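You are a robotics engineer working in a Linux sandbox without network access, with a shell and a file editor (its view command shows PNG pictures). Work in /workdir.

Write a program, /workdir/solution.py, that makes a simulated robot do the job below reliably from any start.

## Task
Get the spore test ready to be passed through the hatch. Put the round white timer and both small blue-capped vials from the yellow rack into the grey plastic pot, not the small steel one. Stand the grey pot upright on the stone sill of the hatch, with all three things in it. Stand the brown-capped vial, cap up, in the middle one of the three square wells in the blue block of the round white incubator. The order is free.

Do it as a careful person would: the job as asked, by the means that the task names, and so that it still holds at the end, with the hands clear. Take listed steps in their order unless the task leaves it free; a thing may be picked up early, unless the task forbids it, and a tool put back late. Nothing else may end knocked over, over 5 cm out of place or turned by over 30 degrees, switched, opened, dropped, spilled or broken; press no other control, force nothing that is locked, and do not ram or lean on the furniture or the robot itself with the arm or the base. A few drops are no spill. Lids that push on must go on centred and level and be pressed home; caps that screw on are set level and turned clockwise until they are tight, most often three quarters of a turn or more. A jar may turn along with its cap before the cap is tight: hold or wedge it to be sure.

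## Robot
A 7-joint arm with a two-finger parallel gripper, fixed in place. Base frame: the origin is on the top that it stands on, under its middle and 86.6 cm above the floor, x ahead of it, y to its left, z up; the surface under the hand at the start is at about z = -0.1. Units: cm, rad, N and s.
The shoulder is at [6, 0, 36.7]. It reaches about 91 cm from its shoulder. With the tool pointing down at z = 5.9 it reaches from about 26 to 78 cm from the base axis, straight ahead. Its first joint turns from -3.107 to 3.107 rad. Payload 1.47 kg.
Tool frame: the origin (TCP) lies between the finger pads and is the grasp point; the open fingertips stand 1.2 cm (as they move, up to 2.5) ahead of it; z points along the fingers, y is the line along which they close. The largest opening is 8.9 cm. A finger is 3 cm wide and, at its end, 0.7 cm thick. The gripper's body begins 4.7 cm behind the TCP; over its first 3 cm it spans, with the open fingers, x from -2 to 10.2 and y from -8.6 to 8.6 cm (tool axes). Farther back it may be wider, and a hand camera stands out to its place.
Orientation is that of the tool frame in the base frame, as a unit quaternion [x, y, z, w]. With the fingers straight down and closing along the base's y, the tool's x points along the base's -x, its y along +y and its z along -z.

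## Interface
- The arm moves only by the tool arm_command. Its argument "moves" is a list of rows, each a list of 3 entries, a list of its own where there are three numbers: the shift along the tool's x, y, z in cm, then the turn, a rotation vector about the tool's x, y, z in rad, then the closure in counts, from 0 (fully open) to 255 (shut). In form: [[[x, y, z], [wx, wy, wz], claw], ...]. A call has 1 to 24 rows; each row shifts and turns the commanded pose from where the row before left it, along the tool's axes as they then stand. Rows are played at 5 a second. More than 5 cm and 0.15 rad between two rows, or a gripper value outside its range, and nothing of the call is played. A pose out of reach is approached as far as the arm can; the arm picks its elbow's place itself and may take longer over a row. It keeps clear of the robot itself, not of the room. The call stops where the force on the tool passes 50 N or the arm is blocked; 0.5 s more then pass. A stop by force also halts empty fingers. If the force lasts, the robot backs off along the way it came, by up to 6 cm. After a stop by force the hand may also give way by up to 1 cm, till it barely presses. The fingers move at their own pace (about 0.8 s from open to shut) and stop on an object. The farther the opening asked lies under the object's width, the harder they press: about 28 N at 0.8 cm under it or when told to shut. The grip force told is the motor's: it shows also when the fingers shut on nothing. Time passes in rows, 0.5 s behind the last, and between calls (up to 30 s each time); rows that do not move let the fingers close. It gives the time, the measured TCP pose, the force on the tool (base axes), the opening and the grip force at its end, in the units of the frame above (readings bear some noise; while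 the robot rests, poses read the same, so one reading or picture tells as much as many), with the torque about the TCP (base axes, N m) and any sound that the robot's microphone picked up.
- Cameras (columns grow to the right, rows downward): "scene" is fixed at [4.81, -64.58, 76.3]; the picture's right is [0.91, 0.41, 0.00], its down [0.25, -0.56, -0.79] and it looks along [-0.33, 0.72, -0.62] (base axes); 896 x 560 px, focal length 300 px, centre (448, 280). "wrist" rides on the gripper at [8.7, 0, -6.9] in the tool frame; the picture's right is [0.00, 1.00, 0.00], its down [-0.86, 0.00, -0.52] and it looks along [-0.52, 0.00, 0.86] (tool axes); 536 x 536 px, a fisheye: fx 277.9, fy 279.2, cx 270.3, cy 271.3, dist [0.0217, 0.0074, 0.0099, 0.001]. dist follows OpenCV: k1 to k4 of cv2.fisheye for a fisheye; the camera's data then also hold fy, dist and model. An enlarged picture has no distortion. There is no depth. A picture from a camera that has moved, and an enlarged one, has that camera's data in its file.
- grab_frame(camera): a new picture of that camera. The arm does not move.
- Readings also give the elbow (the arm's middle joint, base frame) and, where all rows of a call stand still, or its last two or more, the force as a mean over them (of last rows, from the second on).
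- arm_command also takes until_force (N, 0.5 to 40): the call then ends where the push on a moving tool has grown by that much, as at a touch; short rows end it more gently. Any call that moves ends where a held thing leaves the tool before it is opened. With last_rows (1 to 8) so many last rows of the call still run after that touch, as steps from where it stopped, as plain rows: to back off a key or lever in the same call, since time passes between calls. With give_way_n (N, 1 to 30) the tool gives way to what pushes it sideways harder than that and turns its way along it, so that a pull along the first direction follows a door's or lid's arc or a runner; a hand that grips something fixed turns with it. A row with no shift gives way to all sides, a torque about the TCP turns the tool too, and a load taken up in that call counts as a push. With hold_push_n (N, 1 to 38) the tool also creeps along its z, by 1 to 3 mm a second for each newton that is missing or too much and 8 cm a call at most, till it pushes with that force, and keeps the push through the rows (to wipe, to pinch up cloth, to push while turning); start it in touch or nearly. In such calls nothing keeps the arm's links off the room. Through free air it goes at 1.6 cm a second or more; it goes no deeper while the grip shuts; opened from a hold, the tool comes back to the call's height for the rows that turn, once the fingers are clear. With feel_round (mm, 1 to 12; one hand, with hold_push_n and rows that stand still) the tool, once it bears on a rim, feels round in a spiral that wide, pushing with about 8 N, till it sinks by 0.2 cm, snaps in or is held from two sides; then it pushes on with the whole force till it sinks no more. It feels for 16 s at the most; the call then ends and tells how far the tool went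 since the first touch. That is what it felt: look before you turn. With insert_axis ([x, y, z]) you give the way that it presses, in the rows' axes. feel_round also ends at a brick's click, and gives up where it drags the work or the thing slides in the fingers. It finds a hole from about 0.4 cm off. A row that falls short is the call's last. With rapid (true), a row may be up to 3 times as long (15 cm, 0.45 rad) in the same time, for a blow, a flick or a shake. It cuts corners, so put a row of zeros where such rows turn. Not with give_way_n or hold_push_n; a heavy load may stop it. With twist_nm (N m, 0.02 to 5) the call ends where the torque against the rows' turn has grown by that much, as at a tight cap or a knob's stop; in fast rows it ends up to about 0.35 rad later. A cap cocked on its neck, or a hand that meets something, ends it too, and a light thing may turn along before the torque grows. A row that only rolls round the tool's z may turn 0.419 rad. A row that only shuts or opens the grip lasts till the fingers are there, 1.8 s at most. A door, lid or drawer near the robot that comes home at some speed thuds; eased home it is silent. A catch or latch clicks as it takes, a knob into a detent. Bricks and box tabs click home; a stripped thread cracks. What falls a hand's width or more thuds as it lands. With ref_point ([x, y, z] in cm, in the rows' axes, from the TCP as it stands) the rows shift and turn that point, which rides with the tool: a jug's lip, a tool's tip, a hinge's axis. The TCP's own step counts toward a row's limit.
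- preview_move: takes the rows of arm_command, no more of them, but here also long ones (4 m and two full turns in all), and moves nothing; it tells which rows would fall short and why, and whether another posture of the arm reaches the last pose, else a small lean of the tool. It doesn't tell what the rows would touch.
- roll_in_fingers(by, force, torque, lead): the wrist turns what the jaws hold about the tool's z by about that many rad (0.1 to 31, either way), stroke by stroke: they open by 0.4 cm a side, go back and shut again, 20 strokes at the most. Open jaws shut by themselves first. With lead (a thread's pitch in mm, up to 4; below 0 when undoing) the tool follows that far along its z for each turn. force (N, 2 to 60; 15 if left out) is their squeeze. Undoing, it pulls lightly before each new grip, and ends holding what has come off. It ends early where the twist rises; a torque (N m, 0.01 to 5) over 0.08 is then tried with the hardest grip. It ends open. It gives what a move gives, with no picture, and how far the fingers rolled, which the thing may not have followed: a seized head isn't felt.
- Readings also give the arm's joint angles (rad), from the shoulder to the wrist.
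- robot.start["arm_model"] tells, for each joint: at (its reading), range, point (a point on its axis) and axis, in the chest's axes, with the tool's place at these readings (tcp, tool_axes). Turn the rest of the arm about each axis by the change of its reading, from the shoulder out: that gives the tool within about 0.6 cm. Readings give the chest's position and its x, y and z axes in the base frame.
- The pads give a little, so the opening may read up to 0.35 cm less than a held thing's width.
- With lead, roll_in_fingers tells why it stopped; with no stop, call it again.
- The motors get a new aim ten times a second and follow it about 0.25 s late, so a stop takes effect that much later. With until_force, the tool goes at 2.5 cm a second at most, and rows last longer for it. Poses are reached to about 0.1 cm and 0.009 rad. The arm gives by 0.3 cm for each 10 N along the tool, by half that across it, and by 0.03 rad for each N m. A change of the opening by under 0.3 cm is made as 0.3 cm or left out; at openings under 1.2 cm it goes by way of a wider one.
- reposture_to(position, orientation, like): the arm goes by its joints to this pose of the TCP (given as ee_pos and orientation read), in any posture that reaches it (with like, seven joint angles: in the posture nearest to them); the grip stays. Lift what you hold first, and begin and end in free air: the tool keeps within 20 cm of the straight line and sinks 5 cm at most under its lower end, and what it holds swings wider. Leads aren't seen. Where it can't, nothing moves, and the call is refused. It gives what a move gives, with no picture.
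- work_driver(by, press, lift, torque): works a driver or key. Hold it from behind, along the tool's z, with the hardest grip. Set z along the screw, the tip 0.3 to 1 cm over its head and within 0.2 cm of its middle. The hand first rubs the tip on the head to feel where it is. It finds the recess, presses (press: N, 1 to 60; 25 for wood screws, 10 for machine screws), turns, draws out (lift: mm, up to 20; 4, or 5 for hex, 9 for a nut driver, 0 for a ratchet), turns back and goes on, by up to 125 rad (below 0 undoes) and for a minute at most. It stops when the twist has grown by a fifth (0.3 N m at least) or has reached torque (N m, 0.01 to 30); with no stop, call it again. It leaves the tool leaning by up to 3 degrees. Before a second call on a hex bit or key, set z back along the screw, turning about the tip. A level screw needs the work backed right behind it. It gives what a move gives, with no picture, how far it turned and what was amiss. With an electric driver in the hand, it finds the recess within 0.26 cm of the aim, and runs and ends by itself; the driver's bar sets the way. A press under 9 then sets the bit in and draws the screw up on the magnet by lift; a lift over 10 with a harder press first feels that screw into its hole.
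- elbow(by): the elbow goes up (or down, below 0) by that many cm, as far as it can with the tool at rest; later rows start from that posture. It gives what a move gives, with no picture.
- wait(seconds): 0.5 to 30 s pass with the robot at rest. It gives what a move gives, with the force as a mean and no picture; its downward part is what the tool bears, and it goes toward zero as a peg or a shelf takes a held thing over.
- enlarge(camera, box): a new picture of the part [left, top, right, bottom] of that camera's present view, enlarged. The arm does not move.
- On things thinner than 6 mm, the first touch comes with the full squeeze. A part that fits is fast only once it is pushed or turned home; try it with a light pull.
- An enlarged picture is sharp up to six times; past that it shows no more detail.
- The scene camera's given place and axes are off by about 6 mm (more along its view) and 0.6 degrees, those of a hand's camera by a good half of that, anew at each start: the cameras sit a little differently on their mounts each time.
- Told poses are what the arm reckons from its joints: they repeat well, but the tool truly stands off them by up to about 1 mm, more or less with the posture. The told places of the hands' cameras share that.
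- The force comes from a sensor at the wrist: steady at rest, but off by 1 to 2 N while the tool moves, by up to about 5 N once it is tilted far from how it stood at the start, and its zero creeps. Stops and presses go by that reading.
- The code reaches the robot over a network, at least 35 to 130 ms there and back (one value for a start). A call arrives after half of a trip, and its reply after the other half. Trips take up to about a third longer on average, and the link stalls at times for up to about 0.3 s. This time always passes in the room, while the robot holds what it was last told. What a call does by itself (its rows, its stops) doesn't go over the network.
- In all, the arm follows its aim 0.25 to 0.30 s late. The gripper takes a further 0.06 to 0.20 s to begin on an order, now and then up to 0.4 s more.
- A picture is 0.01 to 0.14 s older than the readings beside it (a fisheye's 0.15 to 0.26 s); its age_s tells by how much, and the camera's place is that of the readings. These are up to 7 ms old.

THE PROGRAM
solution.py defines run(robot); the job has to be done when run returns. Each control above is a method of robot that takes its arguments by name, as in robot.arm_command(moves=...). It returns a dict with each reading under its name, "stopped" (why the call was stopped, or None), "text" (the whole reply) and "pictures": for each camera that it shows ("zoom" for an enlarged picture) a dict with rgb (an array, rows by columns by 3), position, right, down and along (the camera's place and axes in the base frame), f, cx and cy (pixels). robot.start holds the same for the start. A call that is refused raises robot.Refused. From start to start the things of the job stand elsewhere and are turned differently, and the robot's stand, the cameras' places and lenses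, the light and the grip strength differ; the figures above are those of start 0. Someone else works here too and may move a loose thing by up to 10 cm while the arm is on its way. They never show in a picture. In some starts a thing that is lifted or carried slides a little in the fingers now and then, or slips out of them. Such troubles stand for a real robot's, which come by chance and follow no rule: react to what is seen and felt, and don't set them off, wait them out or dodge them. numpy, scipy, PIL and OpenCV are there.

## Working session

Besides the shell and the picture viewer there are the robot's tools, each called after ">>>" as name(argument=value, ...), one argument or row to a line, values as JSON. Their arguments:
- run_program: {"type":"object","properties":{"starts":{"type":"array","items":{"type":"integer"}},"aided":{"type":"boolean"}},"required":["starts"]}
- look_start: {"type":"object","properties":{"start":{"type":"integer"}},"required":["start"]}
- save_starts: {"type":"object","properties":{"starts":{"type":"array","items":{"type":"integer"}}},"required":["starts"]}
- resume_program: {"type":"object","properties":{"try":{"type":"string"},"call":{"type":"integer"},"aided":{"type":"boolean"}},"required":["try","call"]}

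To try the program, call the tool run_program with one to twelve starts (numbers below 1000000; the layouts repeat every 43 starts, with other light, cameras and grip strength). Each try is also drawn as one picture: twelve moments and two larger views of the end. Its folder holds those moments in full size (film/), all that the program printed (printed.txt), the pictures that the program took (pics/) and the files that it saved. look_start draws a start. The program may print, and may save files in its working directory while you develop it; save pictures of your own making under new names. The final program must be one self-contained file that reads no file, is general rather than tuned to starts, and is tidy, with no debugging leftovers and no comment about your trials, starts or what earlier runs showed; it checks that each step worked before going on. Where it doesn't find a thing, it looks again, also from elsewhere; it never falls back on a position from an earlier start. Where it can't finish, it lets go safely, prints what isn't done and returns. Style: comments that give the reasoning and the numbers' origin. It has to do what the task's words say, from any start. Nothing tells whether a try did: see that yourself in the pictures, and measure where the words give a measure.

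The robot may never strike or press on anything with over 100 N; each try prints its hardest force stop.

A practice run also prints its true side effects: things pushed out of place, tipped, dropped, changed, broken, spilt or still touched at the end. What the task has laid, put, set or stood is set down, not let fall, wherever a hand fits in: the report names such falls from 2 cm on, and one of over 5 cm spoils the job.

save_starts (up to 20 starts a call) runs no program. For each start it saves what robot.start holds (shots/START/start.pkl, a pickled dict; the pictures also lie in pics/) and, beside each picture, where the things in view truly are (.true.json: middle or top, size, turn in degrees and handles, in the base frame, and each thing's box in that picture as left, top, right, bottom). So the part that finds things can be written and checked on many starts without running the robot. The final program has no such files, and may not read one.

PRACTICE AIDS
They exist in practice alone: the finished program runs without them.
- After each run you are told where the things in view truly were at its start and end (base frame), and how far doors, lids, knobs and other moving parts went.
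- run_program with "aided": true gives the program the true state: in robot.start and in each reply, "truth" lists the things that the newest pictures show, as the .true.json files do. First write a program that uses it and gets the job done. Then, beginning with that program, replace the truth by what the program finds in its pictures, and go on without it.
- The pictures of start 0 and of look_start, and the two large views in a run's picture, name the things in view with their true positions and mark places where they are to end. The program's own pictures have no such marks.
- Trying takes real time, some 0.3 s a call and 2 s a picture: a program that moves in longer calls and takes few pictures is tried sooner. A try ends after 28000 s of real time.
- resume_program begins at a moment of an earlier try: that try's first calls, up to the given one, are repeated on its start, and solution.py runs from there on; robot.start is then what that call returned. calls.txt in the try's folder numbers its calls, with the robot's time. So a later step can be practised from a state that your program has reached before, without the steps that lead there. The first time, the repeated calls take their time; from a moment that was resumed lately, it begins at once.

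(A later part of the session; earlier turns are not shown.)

```bash
cd /workdir; ls; ls src dev; wc -l src/*.py dev/*.py; cat dev/build.sh; cat src/00_head.py src/10_arm.py
```

```text
dev
pics
runs
shots
solution.py
src
start0
dev:
aided_job.py
base.py
base2.py
build.sh
cam.py
fake.py
kin.py
layouts.pkl
lib.py
log.py
m1.png
m2.png
mont.py
p00.png
p01.png
p02.png
p03.png
p04.png
p05.png
p06.png
p07.png
p08.png
p09.png
p10.png
p11.png
p12.png
p13.png
p14.png
p15.png
p16.png
p17.png
p18.png
p19.png
p20.png
p21.png
p22.png
p23.png
p24.png
stub.py
t1.py
t2.py
t3.py
t4.py
t5.py
t6.py
t7.py
t8.py
t9.py
tab.py
tab2.py
x0.pkl

src:
00_head.py
10_arm.py
15_things.py
20_hand.py
30_view.py
40_find.py
50_job.py
   68 src/00_head.py
  137 src/10_arm.py
  158 src/15_things.py
  154 src/20_hand.py
  107 src/30_view.py
   36 src/40_find.py
  358 src/50_job.py
  155 dev/aided_job.py
   74 dev/base.py
  157 dev/base2.py
   78 dev/cam.py
   53 dev/fake.py
   29 dev/kin.py
   23 dev/lib.py
   57 dev/log.py
   12 dev/mont.py
   27 dev/stub.py
   13 dev/t1.py
   12 dev/t2.py
   36 dev/t3.py
   19 dev/t4.py
   15 dev/t5.py
   23 dev/t6.py
    5 dev/t7.py
    8 dev/t8.py
   12 dev/t9.py
   14 dev/tab.py
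   19 dev/tab2.py
 1859 total
#!/bin/bash
cd /workdir
case $1 in
 stub) cat src/*.py dev/log.py dev/stub.py > solution.py;;
 log) cat src/*.py dev/log.py > solution.py;;
 *) cat src/*.py > solution.py;;
esac
python -m pyflakes solution.py 2>/dev/null | head; python -c "import ast;ast.parse(open('solution.py').read())"; wc -l solution.py
"""Get the spore test ready for the hatch.

All lengths are in cm and all angles in rad, in the robot's base frame.
"""
import itertools
from collections import Counter, namedtuple

import cv2
import numpy as np
from scipy.optimize import least_squares
from scipy.sparse.csgraph import dijkstra
from scipy.spatial.transform import Rotation

UP = np.array([0.0, 0.0, 1.0])

# Sizes of the things, triangulated from enlarged pictures.  Heights count from the foot.
POT_RIM, POT_FOOT, POT_HEIGHT = 6.2, 4.85, 6.05         # outer radii, and the height
POT_WALL, POT_FLOOR = 0.45, 0.35                        # thicknesses, as the fingers feel them
POT_SLOPE = (POT_RIM - POT_FOOT) / POT_HEIGHT
TIMER_RADIUS, TIMER_HEIGHT = 3.08, 6.3
VIAL_LENGTH, CAP_LENGTH, CAP_RADIUS, TUBE_RADIUS = 5.6, 1.6, 0.6, 0.5
RACK_LENGTH, RACK_WIDTH, RACK_BAR, RACK_TOP, RACK_FLOOR = 26.0, 6.4, 2.7, 3.0, 0.6
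RACK_HOLES = 4.2 * (np.arange(6) - 2.5)
BLOCK_LENGTH, BLOCK_WIDTH, BLOCK_TOP, WELL_FLOOR = 7.65, 2.48, 7.0, 4.0
WELL_SIDE, WELL_PITCH = 1.48, 2.6
INCUBATOR_RADIUS = 6.2

# The hatch: heights above the counter, depths from the sill's front edge.
SILL_HEIGHT, SILL_DEPTH, SPLASHBACK = 7.8, 20.3, 2.0
HATCH_WIDTH, SASH_HEIGHT, END_WALL = 84.0, 53.5, 52.0


class Trouble(Exception):
    """A step didn't work out; the job looks again and takes it up anew."""


def unit(v):
    return np.asarray(v, float) / np.linalg.norm(v, axis=-1, keepdims=True)


def heading(angle):
    """Level unit vector(s) at this azimuth."""
    angle = np.asarray(angle, float)
    return np.stack([np.cos(angle), np.sin(angle), np.zeros_like(angle)], -1)


def azimuth(v):
    return np.arctan2(v[..., 1], v[..., 0])


def wrap(angle):
    return (angle + np.pi) % (2 * np.pi) - np.pi


def turn(rotation_vector):
    return Rotation.from_rotvec(rotation_vector).as_matrix()


def frame(axis, side):
    """Right-handed axes with z along `axis` and y as near to `side` as can be."""
    x = unit(np.cross(side, axis))
    return np.column_stack([x, np.cross(axis, x), axis])


def tool_axes(facing, tilt=0.0, lean=0.0):
    """Fingers down and the camera toward azimuth `facing`.  `tilt` swings the fingertips toward
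    the camera's side, `lean` swings them along the line on which they close."""
    return Rotation.from_euler("ZYX", [facing, -tilt, np.pi + lean]).as_matrix()


# ---------------------------------------------------------------------------- the arm's shape

CAMERA = np.array([8.7, 0.0, -6.9])                     # the hand camera, in the tool's frame


def fingertip(opening):
    """How far the fingertips stand ahead of the TCP: 1.2 open, 2.5 shut, on 5.5 cm cranks."""
    return np.sqrt(5.5 ** 2 - (opening / 2 - 0.9) ** 2) - 3.0


def hand_balls(opening):
    """The hand as rows of (x, y, z, radius, room wanted round it), in the tool's frame."""
    balls = []
    # A finger is 3 cm wide; it is 0.7 thick at its end and thickens toward the knuckle.
    for back, thick in ((0, 0.7), (1.2, 0.7), (2.4, 1.1), (3.5, 1.6), (4.6, 2.6), (6.0, 4.1)):
        for x, y, side in itertools.product((-1.5, 0, 1.5), (0, thick), (-1, 1)):
            balls.append((x, side * (opening / 2 + y), fingertip(opening) - back, 0, 0.5))
    for y in (-3.2, 0, 3.2):
        balls += [(0, y, -6.7, 2.1, 1.0), (0, 0.6 * y, -10.5, 3.3, 1.5)]           # body
    balls += [(0, y, -7.0, 1.5, 1.0) for y in (-opening / 2 - 2.7, opening / 2 + 2.7)]  # knuckles
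    balls += [(8.7, 0, -7.0, 2.4, 1.5), (6.2, 0, -10.5, 1.2, 1.5),                 # camera, strut
              (-4.2, 0, -11.5, 2.4, 1.5)]                                          # box at the back
    return np.array(balls, float)


class Arm:
    """Kinematics, for many postures at once, from the model that the robot gives."""

    def __init__(self, start):
        model = start["arm_model"]
        chest, axes = np.array(start["chest position"]), np.array(start["chest axes"])
        self.rest, self.range = np.array(model["at"]), np.array(model["range"])
        self.points = np.array(model["point"]) @ axes + chest
        self.axes = unit(np.array(model["axis"]) @ axes)
        self.tcp = np.array(model["tcp"]) @ axes + chest
        self.tool = Rotation.from_matrix((np.array(model["tool_axes"]) @ axes).T).as_matrix()
        self.shoulder = self.points[0]

    def forward(self, q):
        """TCP, tool axes, and a point and the axis of every joint, for postures q (n, 7)."""
        axes, shift = np.tile(np.eye(3), (len(q), 1, 1)), np.zeros((len(q), 3))
        points, lines = [], []
        for point, axis, angle in zip(self.points, self.axes, (q - self.rest).T):
            points.append(axes @ point + shift)
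            lines.append(axes @ axis)
            axes = axes @ turn(np.outer(angle, axis))
            shift = points[-1] - axes @ point
        return axes @ self.tcp + shift, axes @ self.tool, np.stack(points, 1), np.stack(lines, 1)

    def solve(self, place, axes, seed=None):
        """Postures with the elbow up for these poses, and whether each is comfortably reached."""
        if seed is None:
            bearing = azimuth(place - self.shoulder)
            seed = np.tile([0, 0.3, 0, 2.3, 0, 0.5, 0], (len(place), 1))
            seed[:, 0] = bearing
            seed[:, 6] = wrap(bearing - azimuth(np.cross(UP, axes[:, :, 1])))
        q = seed.copy()
        # The spare freedom goes to keeping joints 3 and 5 near zero: the arm stays in one
        # upright plane, and its elbow away from the hatch.
        pull = np.array([0, 0, 1.0, 0, 0.1, 0, 0])
        for _ in range(30):
            tcp, tool, points, lines = self.forward(q)
            twist = Rotation.from_matrix(axes @ tool.transpose(0, 2, 1)).as_rotvec()
            miss = np.hstack([place - tcp, 20 * twist])         # 20 cm weigh as much as a radian
            jacobian = np.concatenate([np.cross(lines, tcp[:, None] - points), 20 * lines], 2)
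            step = np.linalg.solve(jacobian @ jacobian.transpose(0, 2, 1) + np.diag(pull + 0.3),
                                   jacobian @ miss[..., None] - (pull * q)[..., None])[..., 0]
            size = np.abs(step).max(1, keepdims=True)
            if size.max() < 2e-3:
                break
            q = np.clip(q + step * 0.4 / np.maximum(size, 0.4), *self.range.T)
        spare = np.minimum(q - self.range[:, 0], self.range[:, 1] - q).min(1)
        # The arm is stretched out when joint 4 reads 0.4.
        return q, (np.linalg.norm(miss, axis=1) < 0.2) & (spare > 0.06) & (q[:, 3] > 0.65)

    def balls(self, q, hand):
        """The moving parts of the robot as balls: centres (n, m, 3), radii and room wanted."""
        tcp, tool, points, lines = self.forward(q)
        links = [(points[:, 2] - s * lines[:, 2], 6.5) for s in (0, 8)]              # upper arm
        links += [(points[:, 3] + s * lines[:, 3], 5.5) for s in (-4.5, 4.5)]        # elbow
        links += [(points[:, 4] - s * lines[:, 4], 5.3) for s in range(5, 36, 5)]    # forearm
        links += [(points[:, 5] + s * lines[:, 5], 4.5) for s in (-3, 3)]            # wrist
        links += [(points[:, 6] - s * lines[:, 6], 4.2) for s in (0, 5, 10.5)]       # flange
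        centres = np.concatenate([tcp[:, None] + hand[:, :3] @ tool.transpose(0, 2, 1),
                                  np.stack([centre for centre, _ in links], 1)], 1)
        return (centres, np.r_[hand[:, 3], [radius for _, radius in links]],
                np.r_[hand[:, 4], np.full(len(links), 3.0)])


# ---------------------------------------------------------------------------- what is in the way
# An obstacle is a function that gives the distance of points from it (below 0 inside).

def corner_distance(beyond):
    return np.linalg.norm(np.maximum(beyond, 0), axis=-1) + np.minimum(beyond.max(-1), 0)


def box(low, high, origin=(0, 0, 0), yaw=0.0):
    middle, half = np.add(high, low) / 2, np.subtract(high, low) / 2
    axes = turn(yaw * UP)
    return lambda p: corner_distance(np.abs((p - origin) @ axes - middle) - half)


def post(top, radius):
    """An upright cylinder that ends at the point `top`."""
    return lambda p: corner_distance(np.stack(
        [np.linalg.norm(p[..., :2] - top[:2], axis=-1) - radius, p[..., 2] - top[2]], -1))


# The robot's own stand, in the base frame: the plate, the foot under it, the column and the mast.
STAND = [box((-24, -13.2, 7.0), (13.8, 21.7, 10.0)), post(np.array([0, 0, 7.0]), 12.5),
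         post(np.array([6, 0, 11.0]), 6.4), post(np.array([6, 0, 30.0]), 4.8),
         post(np.array([-17, 14, 150.0]), 4.5)]


class Hatch:
    """`corner` lies on the counter's level, under the sill's front edge at the right-hand jamb.
    The hatch's own x runs along the wall to the right, its y into the hatch."""

    def __init__(self, corner, yaw):
        self.corner, self.yaw, self.axes = corner, yaw, turn(yaw * UP)

    def inward(self, p):
        return (p - self.corner) @ self.axes

    def outward(self, p):
        return np.asarray(p, float) @ self.axes.T + self.corner

    def obstacles(self):
        far = 200
        return [box(low, high, self.corner, self.yaw) for low, high in (
            ((-far, -SPLASHBACK, -far), (far, SILL_DEPTH, SILL_HEIGHT)),
            ((0, 0, -far), (far, SILL_DEPTH, far)),
            ((-far, 0, -far), (-HATCH_WIDTH, SILL_DEPTH, far)),
            ((-far, 1, SASH_HEIGHT), (far, 8, far)),
            ((END_WALL, -far, -far), (far, 0, far)))]
```

```bash
cd /workdir; cat src/15_things.py src/20_hand.py
```

```text
# ---------------------------------------------------------------------------- the things

# How a thing sits in the fingers: its foot and its axis in the tool's frame, the way by which the
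# empty fingers leave it, the openings to take, hold and let go with, and what speaks against it.
Grip = namedtuple("Grip", "foot axis way opening closed release cost")
BACK = np.array([0.0, 0.0, -1.0])


def tilted(tilt):
    """Where "up" is in the tool's frame when the tool is tilted by so much."""
    return np.array([np.sin(tilt), 0.0, -np.cos(tilt)])


class Thing:
    """A round thing, placed by the middle of its underside and the direction of its axis."""

    name = ""
    profile = np.zeros((0, 2))      # (height, radius) along its outside
    width = (0, 0)                  # the least and most that the opening reads with it in the grip

    def __init__(self, foot, axis=UP):
        self.foot, self.axis = np.array(foot, float), unit(axis)

    def placed(self, foot, axis=UP):
        return type(self)(foot, axis)

    def at(self, height):
        return self.foot + np.multiply.outer(height, self.axis)

    @property
    def middle(self):
        return self.at(self.profile[-1, 0] / 2)

    @property
    def lies(self):
        return self.axis[2] < 0.8

    @property
    def axes(self):
        return frame(self.axis, np.cross(UP, self.axis) + [0, 1e-6, 0])

    def polar(self, p):
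        """How far points lie along the axis, and how far from it."""
        height = (p - self.foot) @ self.axis
        return height, np.linalg.norm(p - self.at(height), axis=-1)

    def rings(self, profile=None, count=16):
        round_it = heading(np.arange(count) * 2 * np.pi / count) @ self.axes.T
        return np.vstack([self.at(height) + radius * round_it
                          for height, radius in (self.profile if profile is None else profile)])

    def distance(self, p):
        height, out = self.polar(p)
        return corner_distance(np.stack([out - np.interp(height, *self.profile.T),
                                         np.maximum(-height, height - self.profile[-1, 0])], -1))

    def tool_poses(self, grip, count=24):
        """The poses of the tool that hold it so: the grip may turn round the thing's axis."""
        spins = turn(np.outer(np.arange(count) * 2 * np.pi / count, UP))
        axes = self.axes @ spins @ frame(grip.axis, [0, 1, 0]).T
        return self.foot - axes @ grip.foot, axes


class Vial(Thing):
    profile = np.array([(0, TUBE_RADIUS), (VIAL_LENGTH - CAP_LENGTH, TUBE_RADIUS),
                        (VIAL_LENGTH - CAP_LENGTH, CAP_RADIUS), (VIAL_LENGTH, CAP_RADIUS)])
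    width = (0.7, 1.5)
    colour, tilts, depth = "", (), 0

    @property
    def cap(self):
        return self.at(VIAL_LENGTH - CAP_LENGTH / 2)

    def grips(self):
        # Asking for 0.6 under the cap's width squeezes with about 17 N, not the full 28.
        tip = fingertip(2 * CAP_RADIUS)
        if self.lies:
            # Across the cap with the pads' lowest corner 0.15 above the counter, and aslant, so
            # that a quarter turn stands the vial up with the hand still above it.
            for tilt, cost in ((1.1, 0), (1.3, 0.1), (-0.8, 0.1)):
                corner = np.array([1.5 * np.sign(tilt), 0, tip])
                cap = corner + 0.42 * tilted(tilt - np.sign(tilt) * np.pi / 2)
                yield Grip(cap - (VIAL_LENGTH - 0.8) * tilted(tilt), tilted(tilt), 6 * BACK, 2.4, 0.6, 2.6, cost)
        else:
            # The fingertips end `depth` under the top of the cap, near their lower corner.
            for rank, tilt in enumerate(self.tilts):
                foot = np.array([-1.1 * np.sin(tilt), 0, tip]) - (VIAL_LENGTH - self.depth) * tilted(tilt)
                yield Grip(foot, tilted(tilt), 6 * tilted(tilt), 3.0, 0.6, self.release, 0.03 * rank)


class BlueVial(Vial):
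    """Held high up and let go narrowly: beside the timer the pot is hardly wider than the fingers."""
    name, colour = "blue-capped vial", "blue"
    tilts, depth, release = (0.3, 0.0, 0.6, 0.9, -0.3), 1.15, 1.65


class BrownVial(Vial):
    """The incubator may stand so far off that only a tilted hand reaches it."""
    name, colour = "brown-capped vial", "brown"
    tilts, depth, release = (0.7, 0.85, 0.55, 1.0, 0.3), 1.5, 2.2


class Timer(Thing):
    name = "timer"
    profile = np.array([(0, 3.0), (3.45, TIMER_RADIUS), (5.3, 3.0), (5.9, 2.7), (TIMER_HEIGHT, 1.8)])
    width = (5.6, 6.7)

    def grips(self):
        # The pads reach down onto the grey base, so that they don't turn the dial.  The timer sits
        # off their middle: it can then stand at one side of the pot while they stay clear of it.
        tip = fingertip(2 * TIMER_RADIUS)
        if self.lies:
            yield Grip(np.array([0, 0, tip - 0.5]) - 1.9 * tilted(1.0), tilted(1.0), 8 * BACK, 8.0, 0, 7.5, 0)
            return
        for tilt, aside in itertools.product((0, 0.2, -0.2, -0.35), (0.7, -0.7)):
            foot = np.array([aside, 0, tip]) - (2.0 + 1.5 * abs(np.sin(tilt)) + aside * np.sin(tilt)) * tilted(tilt)
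            yield Grip(foot, tilted(tilt), 7.5 * tilted(tilt), 8.0, 0, 6.8, 0.6 * abs(tilt))


class Pot(Thing):
    name = "grey pot"
    profile = np.array([(0, POT_FOOT), (POT_HEIGHT, POT_RIM)])
    width = (0.1, 1.3)

    def distance(self, p):
        """From its wall, thickened outward so that it can't slip between a finger's test points."""
        height, out = self.polar(p)
        out = out - np.interp(height, *self.profile.T) + POT_WALL
        return corner_distance(np.stack([np.maximum(-out, out - 1.5),
                                         np.maximum(-height, height - POT_HEIGHT)], -1))

    def holds(self, point):
        height, out = self.polar(point)
        return 0 < height < POT_HEIGHT and out < np.interp(height, *self.profile.T)

    def grips(self):
        # It is wider than the hand opens, so the fingers pinch its wall, 2.6 deep and along its slope.
        lean = np.arctan(POT_SLOPE)
        for tilt, side in itertools.product((0, 0.25, -0.25), (1, -1)):
            skew = turn([0, -tilt, 0])
            axis = skew @ [0, -side * np.sin(lean), -np.cos(lean)]
            outward = skew @ [0, side * np.cos(lean), -np.sin(lean)]
            foot = -0.1 * UP - (POT_RIM - 0.2) * outward - POT_HEIGHT * axis
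            yield Grip(foot, axis, 6 * BACK, 2.0, 0, 2.0, abs(tilt))


class SteelPot(Thing):
    name = "steel pot"
    profile = np.array([(0, 3.0), (4.4, 3.8)])


class Bar:
    """The rack or the incubator's block: `centre` is the middle of its top, `yaw` its direction."""

    def __init__(self, centre, yaw):
        self.centre, self.yaw = np.array(centre, float), yaw


# ---------------------------------------------------------------------------- moving

WIDE_OPEN = 8.88
NO_LOAD = np.zeros((0, 5))
LEAST_ROOM = 0.0
Way = namedtuple("Way", "index stops axes posture merit")


def tightness(centres, radii, wanted, obstacles):
    """For each set of balls, the narrowest gap as a share of the room wanted there (at most 1)."""
    gap = np.min([distance(centres) for distance in obstacles], 0) - radii
    return np.minimum((gap / wanted).min(-1), 1)


class Hand:
    """Long moves go by the joints along a checked route, short ones in straight rows."""

    def __init__(self, robot):
        self.robot, self.arm = robot, Arm(robot.start)
        self.reading = robot.start
        self.place, self.axes = self.measured()         # the pose last commanded
        self.claw = 0
        self.load = NO_LOAD                             # the held thing as balls, in the tool's frame
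        self.level = None                               # the tool's direction that must stay upright

    def measured(self):
        return (np.array(self.reading["ee_pos"]),
                Rotation.from_quat(self.reading["orientation"]).as_matrix())

    @property
    def opening(self):
        return self.reading["opening"]

    @property
    def posture(self):
        return np.array(self.reading["joint angles"])

    def note(self, reply, place, axes):
        """Keeps the readings; gives the reason if the move was cut short."""
        self.reading = reply
        self.place, self.axes = self.measured() if reply["stopped"] else (place, axes)
        return reply["stopped"]

    def settle(self):
        """The arm follows 0.3 s late and a picture is up to 0.26 s old: let both catch up."""
        self.reading = self.robot.wait(seconds=0.5)

    def grip(self, opening):
        self.claw = int(round(np.clip((WIDE_OPEN - opening) / WIDE_OPEN, 0, 1) * 255))
        reply = self.robot.arm_command(moves=[[[0, 0, 0], [0, 0, 0], self.claw]])
        self.note(reply, self.place, self.axes)

    def slide(self, place, axes=None, speed=8.0, **limits):
        """A straight line at `speed` cm/s.  Gives the reason if it was cut short."""
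        place, axes = np.array(place, float), self.axes if axes is None else axes
        shift, swing = place - self.place, Rotation.from_matrix(self.axes.T @ axes).as_rotvec()
        count = int(max(1, np.ceil(np.linalg.norm(shift) * 5 / speed), np.ceil(np.linalg.norm(swing) / 0.08)))
        for first in range(0, count, 24):               # five rows a second, 24 to a call
            rows, at, held = [], self.place, self.axes
            for _ in range(min(24, count - first)):
                rows.append([(shift @ held / count).tolist(), (swing / count).tolist(), self.claw])
                at, held = at + shift / count, held @ turn(swing / count)
            stopped = self.note(self.robot.arm_command(moves=rows, **limits), at, held)
            if stopped:
                return stopped
        return None

    def room(self, q, obstacles, opening, load):
        return tightness(*self.arm.balls(q, np.vstack([hand_balls(opening), load])), obstacles)

    def best_way(self, stops, axes, cost, obstacles, opening, load=NO_LOAD):
        """Picks one of n ways of straight lines through `stops` (n, k, 3), each with the tool's
        axes (n, 3, 3) fixed.  Gives None if none is in reach and free."""
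        # The hand's place is known without the posture, so it sorts out most ways cheaply.
        balls = np.vstack([hand_balls(opening), load])
        lowest = stops[np.arange(len(stops)), stops[..., 2].argmin(1)]
        room = tightness(lowest[:, None] + balls[:, :3] @ axes.transpose(0, 2, 1), *balls[:, 3:].T, obstacles)
        live = np.argsort(cost - room)[:160]
        live = live[room[live] > LEAST_ROOM]
        first = q = None
        for k in range(stops.shape[1]):
            if not len(live):
                return None
            goal, reached = self.arm.solve(stops[live, k], axes[live], q)
            if q is None:
                first = q = goal
            for share in np.linspace(0.2, 1, 5) if k else [1]:
                room[live] = np.minimum(room[live], self.room(q + share * (goal - q), obstacles, opening, load))
            good = reached & (np.abs(goal - q).max(1) < 0.9) & (room[live] > LEAST_ROOM)
            live, first, q = live[good], first[good], goal[good]
        if not len(live):
            return None
        # Liked best: the arm in one upright plane, and a wrist that needn't turn far.
        merit = (room[live] - cost[live] - np.abs(first) @ [0, 0, 0.2, 0, 0.1, 0, 0.02]
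                 - 0.01 * np.abs(first - self.posture).sum(1))
        best = merit.argmax()
        return Way(live[best], stops[live[best]], axes[live[best]], first[best], merit[best])

    def route(self, goal, obstacles):
        """Postures that lead to `goal`, for a move that runs evenly in all joints between them."""
        start = self.posture
        bases = start + np.linspace(0, 1, 4)[:, None] * (goal - start)
        tcp, tool, _, _ = self.arm.forward(bases)
        if self.level is not None:
            tool = turn(np.cross(tool @ self.level, UP)) @ tool
        tcp[:, 2] = max(tcp[0, 2], tcp[-1, 2])
        outward = heading(azimuth(tcp - self.arm.shoulder))
        offsets = list(itertools.product((0, 4, 9), (0, -16, -8, 8)))
        vias, reached = self.arm.solve(np.vstack([tcp + up * UP + out * outward for up, out in offsets]),
                                       np.tile(tool, (len(offsets), 1, 1)), np.tile(bases, (len(offsets), 1)))
        nodes = np.vstack([start, goal, vias[reached]])
        at_nodes = self.room(nodes, obstacles, self.opening, self.load)
        keep = (at_nodes > 0.3) | (np.arange(len(nodes)) < 2)
        nodes, at_nodes = nodes[keep], at_nodes[keep]
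        span = np.linalg.norm((nodes[:, None] - nodes) * [1, 1, 1, 1, 0.5, 0.5, 0.3], axis=-1)
        cost, checked = span + 0.4, set()
        while True:                                     # legs are only checked once they look best
            total, before = dijkstra(cost, indices=0, return_predecessors=True)
            if not total[1] < 500:
                raise Trouble("no free way for the arm")
            path = [1]
            while path[0] != 0:
                path.insert(0, before[path[0]])
            fresh = [leg for leg in zip(path, path[1:]) if leg not in checked]
            if not fresh:
                return nodes[path[1:]]
            for a, b in fresh:
                q = nodes[a] + np.linspace(0, 1, int(8 + 50 * span[a, b]))[:, None] * (nodes[b] - nodes[a])
                room = self.room(q, obstacles, self.opening, self.load).min()
                cost[a, b] += 10 * (1 - room) + 1000 * (room < min(0.3, at_nodes[[a, b]].min() - 0.1))
                if self.level is not None:
                    slant = np.arccos(np.clip((self.arm.forward(q)[1] @ self.level)[:, 2], -1, 1))
                    cost[a, b] += 40 * max(0, slant.max() - 0.08)
                checked.add((a, b))

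    def swing(self, place, axes, q):
        try:
            reply = self.robot.reposture_to(position=np.asarray(place).tolist(), like=q.tolist(),
                                            orientation=Rotation.from_matrix(axes).as_quat().tolist())
        except self.robot.Refused as refusal:
            raise Trouble(f"a move was refused ({refusal})")
        stopped = self.note(reply, np.array(place, float), axes)
        if stopped:
            raise Trouble(f"a move was cut short ({stopped})")

    def travel(self, way, obstacles):
        """To the first stop of `way`."""
        vias = self.route(way.posture, obstacles)[:-1]
        if len(vias):
            for via, at, held in zip(vias, *self.arm.forward(vias)[:2]):
                self.swing(at, held, via)
        self.swing(way.stops[0], way.axes, way.posture)
```

```bash
cd /workdir; cat src/30_view.py src/40_find.py; cat dev/lib.py dev/log.py dev/stub.py
```

```text
# ---------------------------------------------------------------------------- pictures

class View:
    """A picture with its camera.  `fix` corrects the camera's told place and axes (three shifts
    and three turns along its own axes); `screens` are convex sets of points that block the sight."""

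    def __init__(self, picture, fix=np.zeros(6), screens=()):
        self.rgb = picture["rgb"]
        self.focal = np.array([picture["f"], picture.get("fy", picture["f"])])
        self.centre = np.array([picture["cx"], picture["cy"]]) - 0.5    # told from a pixel's corner
        self.bend = np.r_[1, picture["dist"]] if picture.get("model") == "fisheye" else None
        self.told_place = np.array(picture["position"], float)
        self.told_axes = Rotation.from_matrix(
            np.column_stack([picture["right"], picture["down"], picture["along"]])).as_matrix()
        self.correct(fix)

        clear = np.ones(self.rgb.shape[:2], np.uint8)
        if self.bend is not None:                       # the fisheye's corners are dark
            rows, columns = np.indices(clear.shape)
            clear[np.hypot(columns - self.centre[0], rows - self.centre[1]) > 1.14 * self.focal[0]] = 0
        for points in screens:
            outline = np.clip(self.project(points), -1e4, 1e4).astype(np.int32)
            cv2.fillConvexPoly(clear, cv2.convexHull(outline), 0)
        self.clear = cv2.erode(clear, np.ones((5, 5)), borderValue=0).astype(np.float32)

        # In logarithms, shade is a shift of all three colours, and a colour cast a shift of each.
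        # Most of any picture here is grey stone, so its paler pixels give the cast.
        self.colour = np.log(self.rgb.astype(np.float32) + 8)
        tint = (self.colour - self.colour.mean(-1, keepdims=True))[::4, ::4][self.clear[::4, ::4] > 0]
        pale = tint[np.ptp(tint, axis=1) < 0.45]
        if len(pale) > 100:
            self.colour -= np.median(pale, 0)
        self.shade = self.colour.mean(-1)

    def correct(self, fix):
        self.place = self.told_place + self.told_axes @ fix[:3]
        self.axes = self.told_axes @ turn(fix[3:6])

    def bent(self, angle):
        return angle * np.polynomial.polynomial.polyval(angle ** 2, self.bend)

    def project(self, points):
        seen = (points - self.place) @ self.axes
        if self.bend is None:
            scale = 1 / np.maximum(seen[..., 2], 1e-3)
        else:
            aside = np.maximum(np.hypot(seen[..., 0], seen[..., 1]), 1e-9)
            scale = self.bent(np.arctan2(aside, seen[..., 2])) / aside
        return seen[..., :2] * scale[..., None] * self.focal + self.centre

    def rays(self, pixels):
        flat = (pixels - self.centre) / self.focal
        if self.bend is not None:
            aside = np.maximum(np.linalg.norm(flat, axis=-1, keepdims=True), 1e-9)
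            angles = np.linspace(0, 1.5, 500)
            flat = flat * np.tan(np.interp(aside, self.bent(angles), angles)) / aside
        return unit(np.concatenate([flat, np.ones_like(flat[..., :1])], -1)) @ self.axes.T

    def onto(self, pixels, height):
        """Where the rays of these pixels meet the level plane at `height`."""
        rays = self.rays(pixels)
        return self.place + rays * (height - self.place[2]) / np.minimum(rays[..., 2:], -1e-3)

    def sample(self, points, *images):
        """The images' values where the points (rows, columns, 3) show; 0 outside the picture."""
        pixels = np.clip(self.project(points), -9, 9999).astype(np.float32)
        return [cv2.remap(image, pixels, None, cv2.INTER_LINEAR) for image in images]


def hand_screens(opening):
    """What the hand hides from its own camera, as convex sets of points in the tool's frame."""
    half, tip = opening / 2, fingertip(opening)
    finger = [(half - 0.1, tip + 0.1), (half + 0.9, tip + 0.1), (half + 1.4, tip - 3.6), (half - 0.1, tip - 3.6)]
    linkage = [(half - 0.1, tip - 3.0), (half + 1.6, tip - 3.0), (half + 3.8, tip - 6.0), (5.5, -8), (0.8, -5)]
    parts = [[(x, side * y, z) for x in (-1.6, 1.6) for y, z in part]
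             for part in (finger, linkage) for side in (-1, 1)]
    body = [(x, y, z) for x, z in ((2.1, -4.7), (2.1, -8), (-2, -4.7)) for y in np.linspace(-5, 5, 7)]
    return [np.array(part, float) for part in parts + [body]]


class Eyes:
    def __init__(self, robot, hand):
        self.robot, self.hand = robot, hand
        self.fix = np.zeros(6)
        self.first, self.first_pose = View(robot.start["pictures"]["wrist"]), hand.measured()

    def view(self, picture, screens):
        place, axes = self.hand.measured()
        return View(picture, self.fix, [place + part @ axes.T for part in hand_screens(self.hand.opening)]
                    + list(screens))

    def snap(self, screens=()):
        self.hand.settle()
        return self.view(self.robot.grab_frame(camera="wrist")["pictures"]["wrist"], screens)

    def zoom(self, point, size, screens=()):
        """An enlarged picture, `size` cm wide at `point`."""
        self.hand.settle()
        place, axes = self.hand.measured()
        # The camera rides on the hand, so the first picture tells where in it the point shows.
        same = self.first_pose[0] + self.first_pose[1] @ ((point - place) @ axes)
        half = np.clip(self.first.focal[0] * size / 2 / np.linalg.norm(same - self.first.place), 45, 200)
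        middle = np.clip(self.first.project(same), half, np.array(self.first.rgb.shape[1::-1]) - half)
        reply = self.robot.enlarge(camera="wrist", box=[int(v) for v in np.r_[middle - half, middle + half]])
        return self.view(reply["pictures"]["zoom"], screens)


# ---------------------------------------------------------------------------- finding by colour

def painted(view, colour):
    """The pixels of one of the job's colours, by the log ratios of red, green and blue."""
    red, green, blue = cv2.split(cv2.GaussianBlur(view.colour, (0, 0), 0.7))
    warm = red - blue
    found = {"yellow": lambda: (green - blue > 0.55) & (red - green > -0.1) & (red - green < 0.33 * warm),
             "brown": lambda: (warm > 0.3) & (red - green > 0.38 * warm) & (green - blue > -0.05),
             "blue": lambda: (warm < -0.4) & (green - red > -0.25 * warm),
             "purple": lambda: np.minimum(red, blue) - green > 0.1}[colour]()
    return (found & (view.clear > 0)).astype(np.uint8)


def blobs(mask, least):
    """The pixels (column, row) of each patch of at least so many."""
    count, labels, stats, _ = cv2.connectedComponentsWithStats(mask)
    for k in 1 + np.flatnonzero(stats[1:, cv2.CC_STAT_AREA] >= least):
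        left, top, width, height = stats[k, :4]
        yield np.argwhere(labels[top:top + height, left:left + width] == k)[:, ::-1] + [left, top]


def find_rack(views, counter):
    """The yellow patch that, laid onto the counter, comes closest to the rack's size."""
    best, least = None, np.inf
    for view in views:
        for pixels in blobs(cv2.morphologyEx(painted(view, "yellow"), cv2.MORPH_CLOSE, np.ones((3, 3))), 150):
            flat = view.onto(pixels, counter + RACK_FLOOR)
            corners = cv2.boxPoints(cv2.minAreaRect(flat[:, :2].astype(np.float32)))
            short, long = sorted(np.diff(corners[:3], axis=0), key=np.linalg.norm)
            centre = np.r_[corners.mean(0), counter + RACK_TOP]
            misfit = abs(np.linalg.norm(long) - RACK_LENGTH) + 2 * abs(np.linalg.norm(short) - RACK_WIDTH)
            if misfit < min(least, 22) and 20 < np.linalg.norm(centre) < 90:
                best, least = Bar(centre, azimuth(long)), misfit
    return best
import sys,os,glob,json,pickle,time
os.chdir('/workdir')
for _f in sorted(glob.glob('src/*.py')): exec(compile(open(_f).read(),_f,'exec'))
np.set_printoptions(precision=2,suppress=True,linewidth=180)
LAY=pickle.load(open('dev/layouts.pkl','rb'))
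def start(i): return pickle.load(open(f'shots/{i}/start.pkl','rb'))
def picture(png):
    P=json.load(open(png[:-4]+'.json')); P['rgb']=np.ascontiguousarray(cv2.imread(png)[...,::-1]); return P
def sheet(ims,cols,out='dev/m1.png',scale=1.0):
    ims=[np.dstack([i]*3) if i.ndim==2 else i for i in ims]
    h=max(i.shape[0] for i in ims); w=max(i.shape[1] for i in ims); rows=(len(ims)+cols-1)//cols
    M=np.zeros((rows*h,cols*w,3),np.uint8)
    for k,i in enumerate(ims): M[k//cols*h:k//cols*h+i.shape[0],k%cols*w:k%cols*w+i.shape[1]]=np.clip(i,0,255)
    if scale!=1: M=cv2.resize(M,None,fx=scale,fy=scale,interpolation=cv2.INTER_AREA if scale<1 else cv2.INTER_CUBIC)
    cv2.imwrite(out,M[...,::-1])
def tool_of(P):
    C=np.column_stack([P['right'],P['down'],P['along']]); M=np.column_stack([[0,1,0],[-0.856,0,-0.517],[-0.517,0,0.856]])
    A=C@M.T; return np.array(P['position'])-A@[8.64,-0.13,-6.76],A
def load_run(run):
    L=pickle.load(open(run+'/log.pkl','rb')); files=sorted(f for f in glob.glob(run+'/pics/*.png') if not os.path.basename(f).startswith('000'))
    assert len(files)==len(L['pics']),(len(files),len(L['pics']))
    for p,f in zip(L['pics'],files): p['file']=f
    return L['pics']

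# ---- development harness: logs pictures and truth
import pickle, time
np.set_printoptions(precision=2,suppress=True,linewidth=200)
BLUE=['blue-capped control spore vial','blue-capped processed spore vial']; BROWN='brown-capped processed spore vial'
NAMES={'grey pot':['drip pot'],'timer':['kitchen timer'],'steel pot':['gallipot'],'blue-capped vial':BLUE,'brown-capped vial':[BROWN]}
T={}; SUM=[]; PICS=[]; JOB=[None]
class Log:
    def __init__(s,robot):
        s._r=robot; s.start=robot.start; s.Refused=robot.Refused; s.n=0; s.clock=0
        T.update({t['name']:t for t in robot.start.get('truth') or []})
    def __getattr__(s,n):
        def f(**k):
            r=getattr(s._r,n)(**k); s.n+=1; s.clock=r.get('clock',s.clock); J=JOB[0]
            if J and J.held: s.busy=[J.held]+J.riders
            for t in r.get('truth') or []:
                o=T.get(t['name'])
                if o and 'centre' in t and t['name']!='dial':
                    d=np.linalg.norm(np.subtract(t['centre'],o['centre']))
                    if d>0.5 and not ('blue' in t['name'] and np.hypot(*np.subtract(t['centre'],T['drip pot']['centre'])[:2])<6) and not any(t['name'] in NAMES[x.name] for x in s.busy): print('   ! %s moved %.1f t=%s call %d'%(t['name'],d,s.clock,s.n),t['centre'],t['tilt'])
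                T[t['name']]=t
            if J and not J.held and r.get('pictures'): s.busy=[]
            if r.get('pictures') and J:
                import inspect
                PICS.append(dict(n=s.n,kind=list(r['pictures'])[0],stack=[x.function for x in inspect.stack(0)[1:8]],opening=J.hand.opening,pose=J.hand.measured(),
                    held=J.held and (J.held.name,J.grip.foot,J.grip.axis),truth=dict(T),fresh=[t['name'] for t in r.get('truth') or []],clock=s.clock))
            snd=[l for l in r['text'].split('\n') if 'sound' in l]
            if (r.get('stopped') and 'as was asked' not in r['stopped']) or snd: print('   [%s] call %d t=%s'%(n,s.n,s.clock),r['stopped'],r.get('ft_force'),snd)
            return r
        return f
    busy=[]
def true_of(thing):
    c=[T[n] for n in NAMES[thing.name] if n in T]
    if not c: return None
    return min(c,key=lambda t:np.linalg.norm(np.array(t['centre'])-thing.middle))
def wrap_job():
    take0,put0=Job.take,Job.put
    def take(s,thing,grip,way):
        take0(s,thing,grip,way); SUM.append('%s op%.2f'%(thing.name[:5],s.hand.opening))
    def put(s,goals,drop,**k):
        th=s.held; w0=s.way_to_put
        def w(*a):
            r=w0(*a); s.last=r; return r
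        s.way_to_put=w
        g0=s.hand.grip
        def g(o):
            SUM.append('dz%.2f;'%(s.in_hand().foot[2]-th.foot[2])); g0(o)
        s.hand.grip=g
        try: put0(s,goals,drop,**k)
        finally: del s.way_to_put; del s.hand.grip
    Job.take,Job.put=take,put
wrap_job()
def run(robot):
    t=time.process_time(); L=Log(robot); J=JOB[0]=Job(L)
    try: J.work()
    finally:
        pickle.dump(dict(pics=PICS,fix=J.eyes.fix,counter=J.counter),open('log.pkl','wb')); print(*SUM,'end t',L.clock,'calls',L.n,'pics',len(PICS),'cpu %.0f'%(time.process_time()-t))

def tru(kind,n):
    t=T[n]; c=np.array(t['centre'],float)
    if t['tilt']>30 and issubclass(kind,Vial):
        a=heading(np.radians(t['yaw'])); return kind(c-2.8*a,a)
    c[2]=t['foot_top_z'][0]; return kind(c)
def calibrate(views): return np.zeros(6),T['vial rack']['foot_top_z'][0]
find_rack0=find_rack
def find_hatch(views,counter):
    yaw=np.radians(T['hatch sill']['yaw']); o=np.array(T['hatch sill']['top']); o[2]=counter
    return Hatch(o+turn(yaw*UP)@[42,-12.3,0],yaw)
def find_bare(views,counter):
    H=JOB[0].hatch; return H.outward([[x,y,0] for x in range(-10,40,2) for y in range(-45,-8,2)])
def find_rack(views,counter): return find_rack0(views,counter) if JOB[0].bearing is None else Bar(np.array(T['vial rack']['centre'])+1.5*UP,np.radians(T['vial rack']['yaw']))
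def find_block(views,counter,near=None): return Bar(np.array(T['incubator middle well']['top'])+3*UP,np.radians(T['incubator middle well']['yaw']))
def find_round_things(views,counter,hatch): return [tru(k,n) for k,n in ((Pot,'drip pot'),(Timer,'kitchen timer'),(SteelPot,'gallipot')) if n in T]
def find_vials(views,counter): return [tru(BrownVial,BROWN)]+[tru(BlueVial,n) for n in BLUE]
def refit(thing,views):
    s=tru(type(thing),true_of(thing)['name'])
    if np.linalg.norm(s.foot-thing.foot)>0.45: print('  refit',thing.name,s.foot-thing.foot,true_of(thing)['tilt'])
    return s if np.linalg.norm(s.foot-thing.foot)<1.5 else None
def fit_vial(views,vial,counter): return refit(vial,views)
def fit_held(view,thing,pose):
    t=true_of(thing); c=thing.at({'timer':1.7}.get(thing.name,thing.profile[-1,0]/2))
    d=(np.array(t['centre'])-c)@pose[1]
    if np.linalg.norm(d)>(0.5 if thing.name=='grey pot' else 0.2) or t['tilt']>2: print('  held',thing.name,'off',d,'tilt',t['tilt'])
    return None
```

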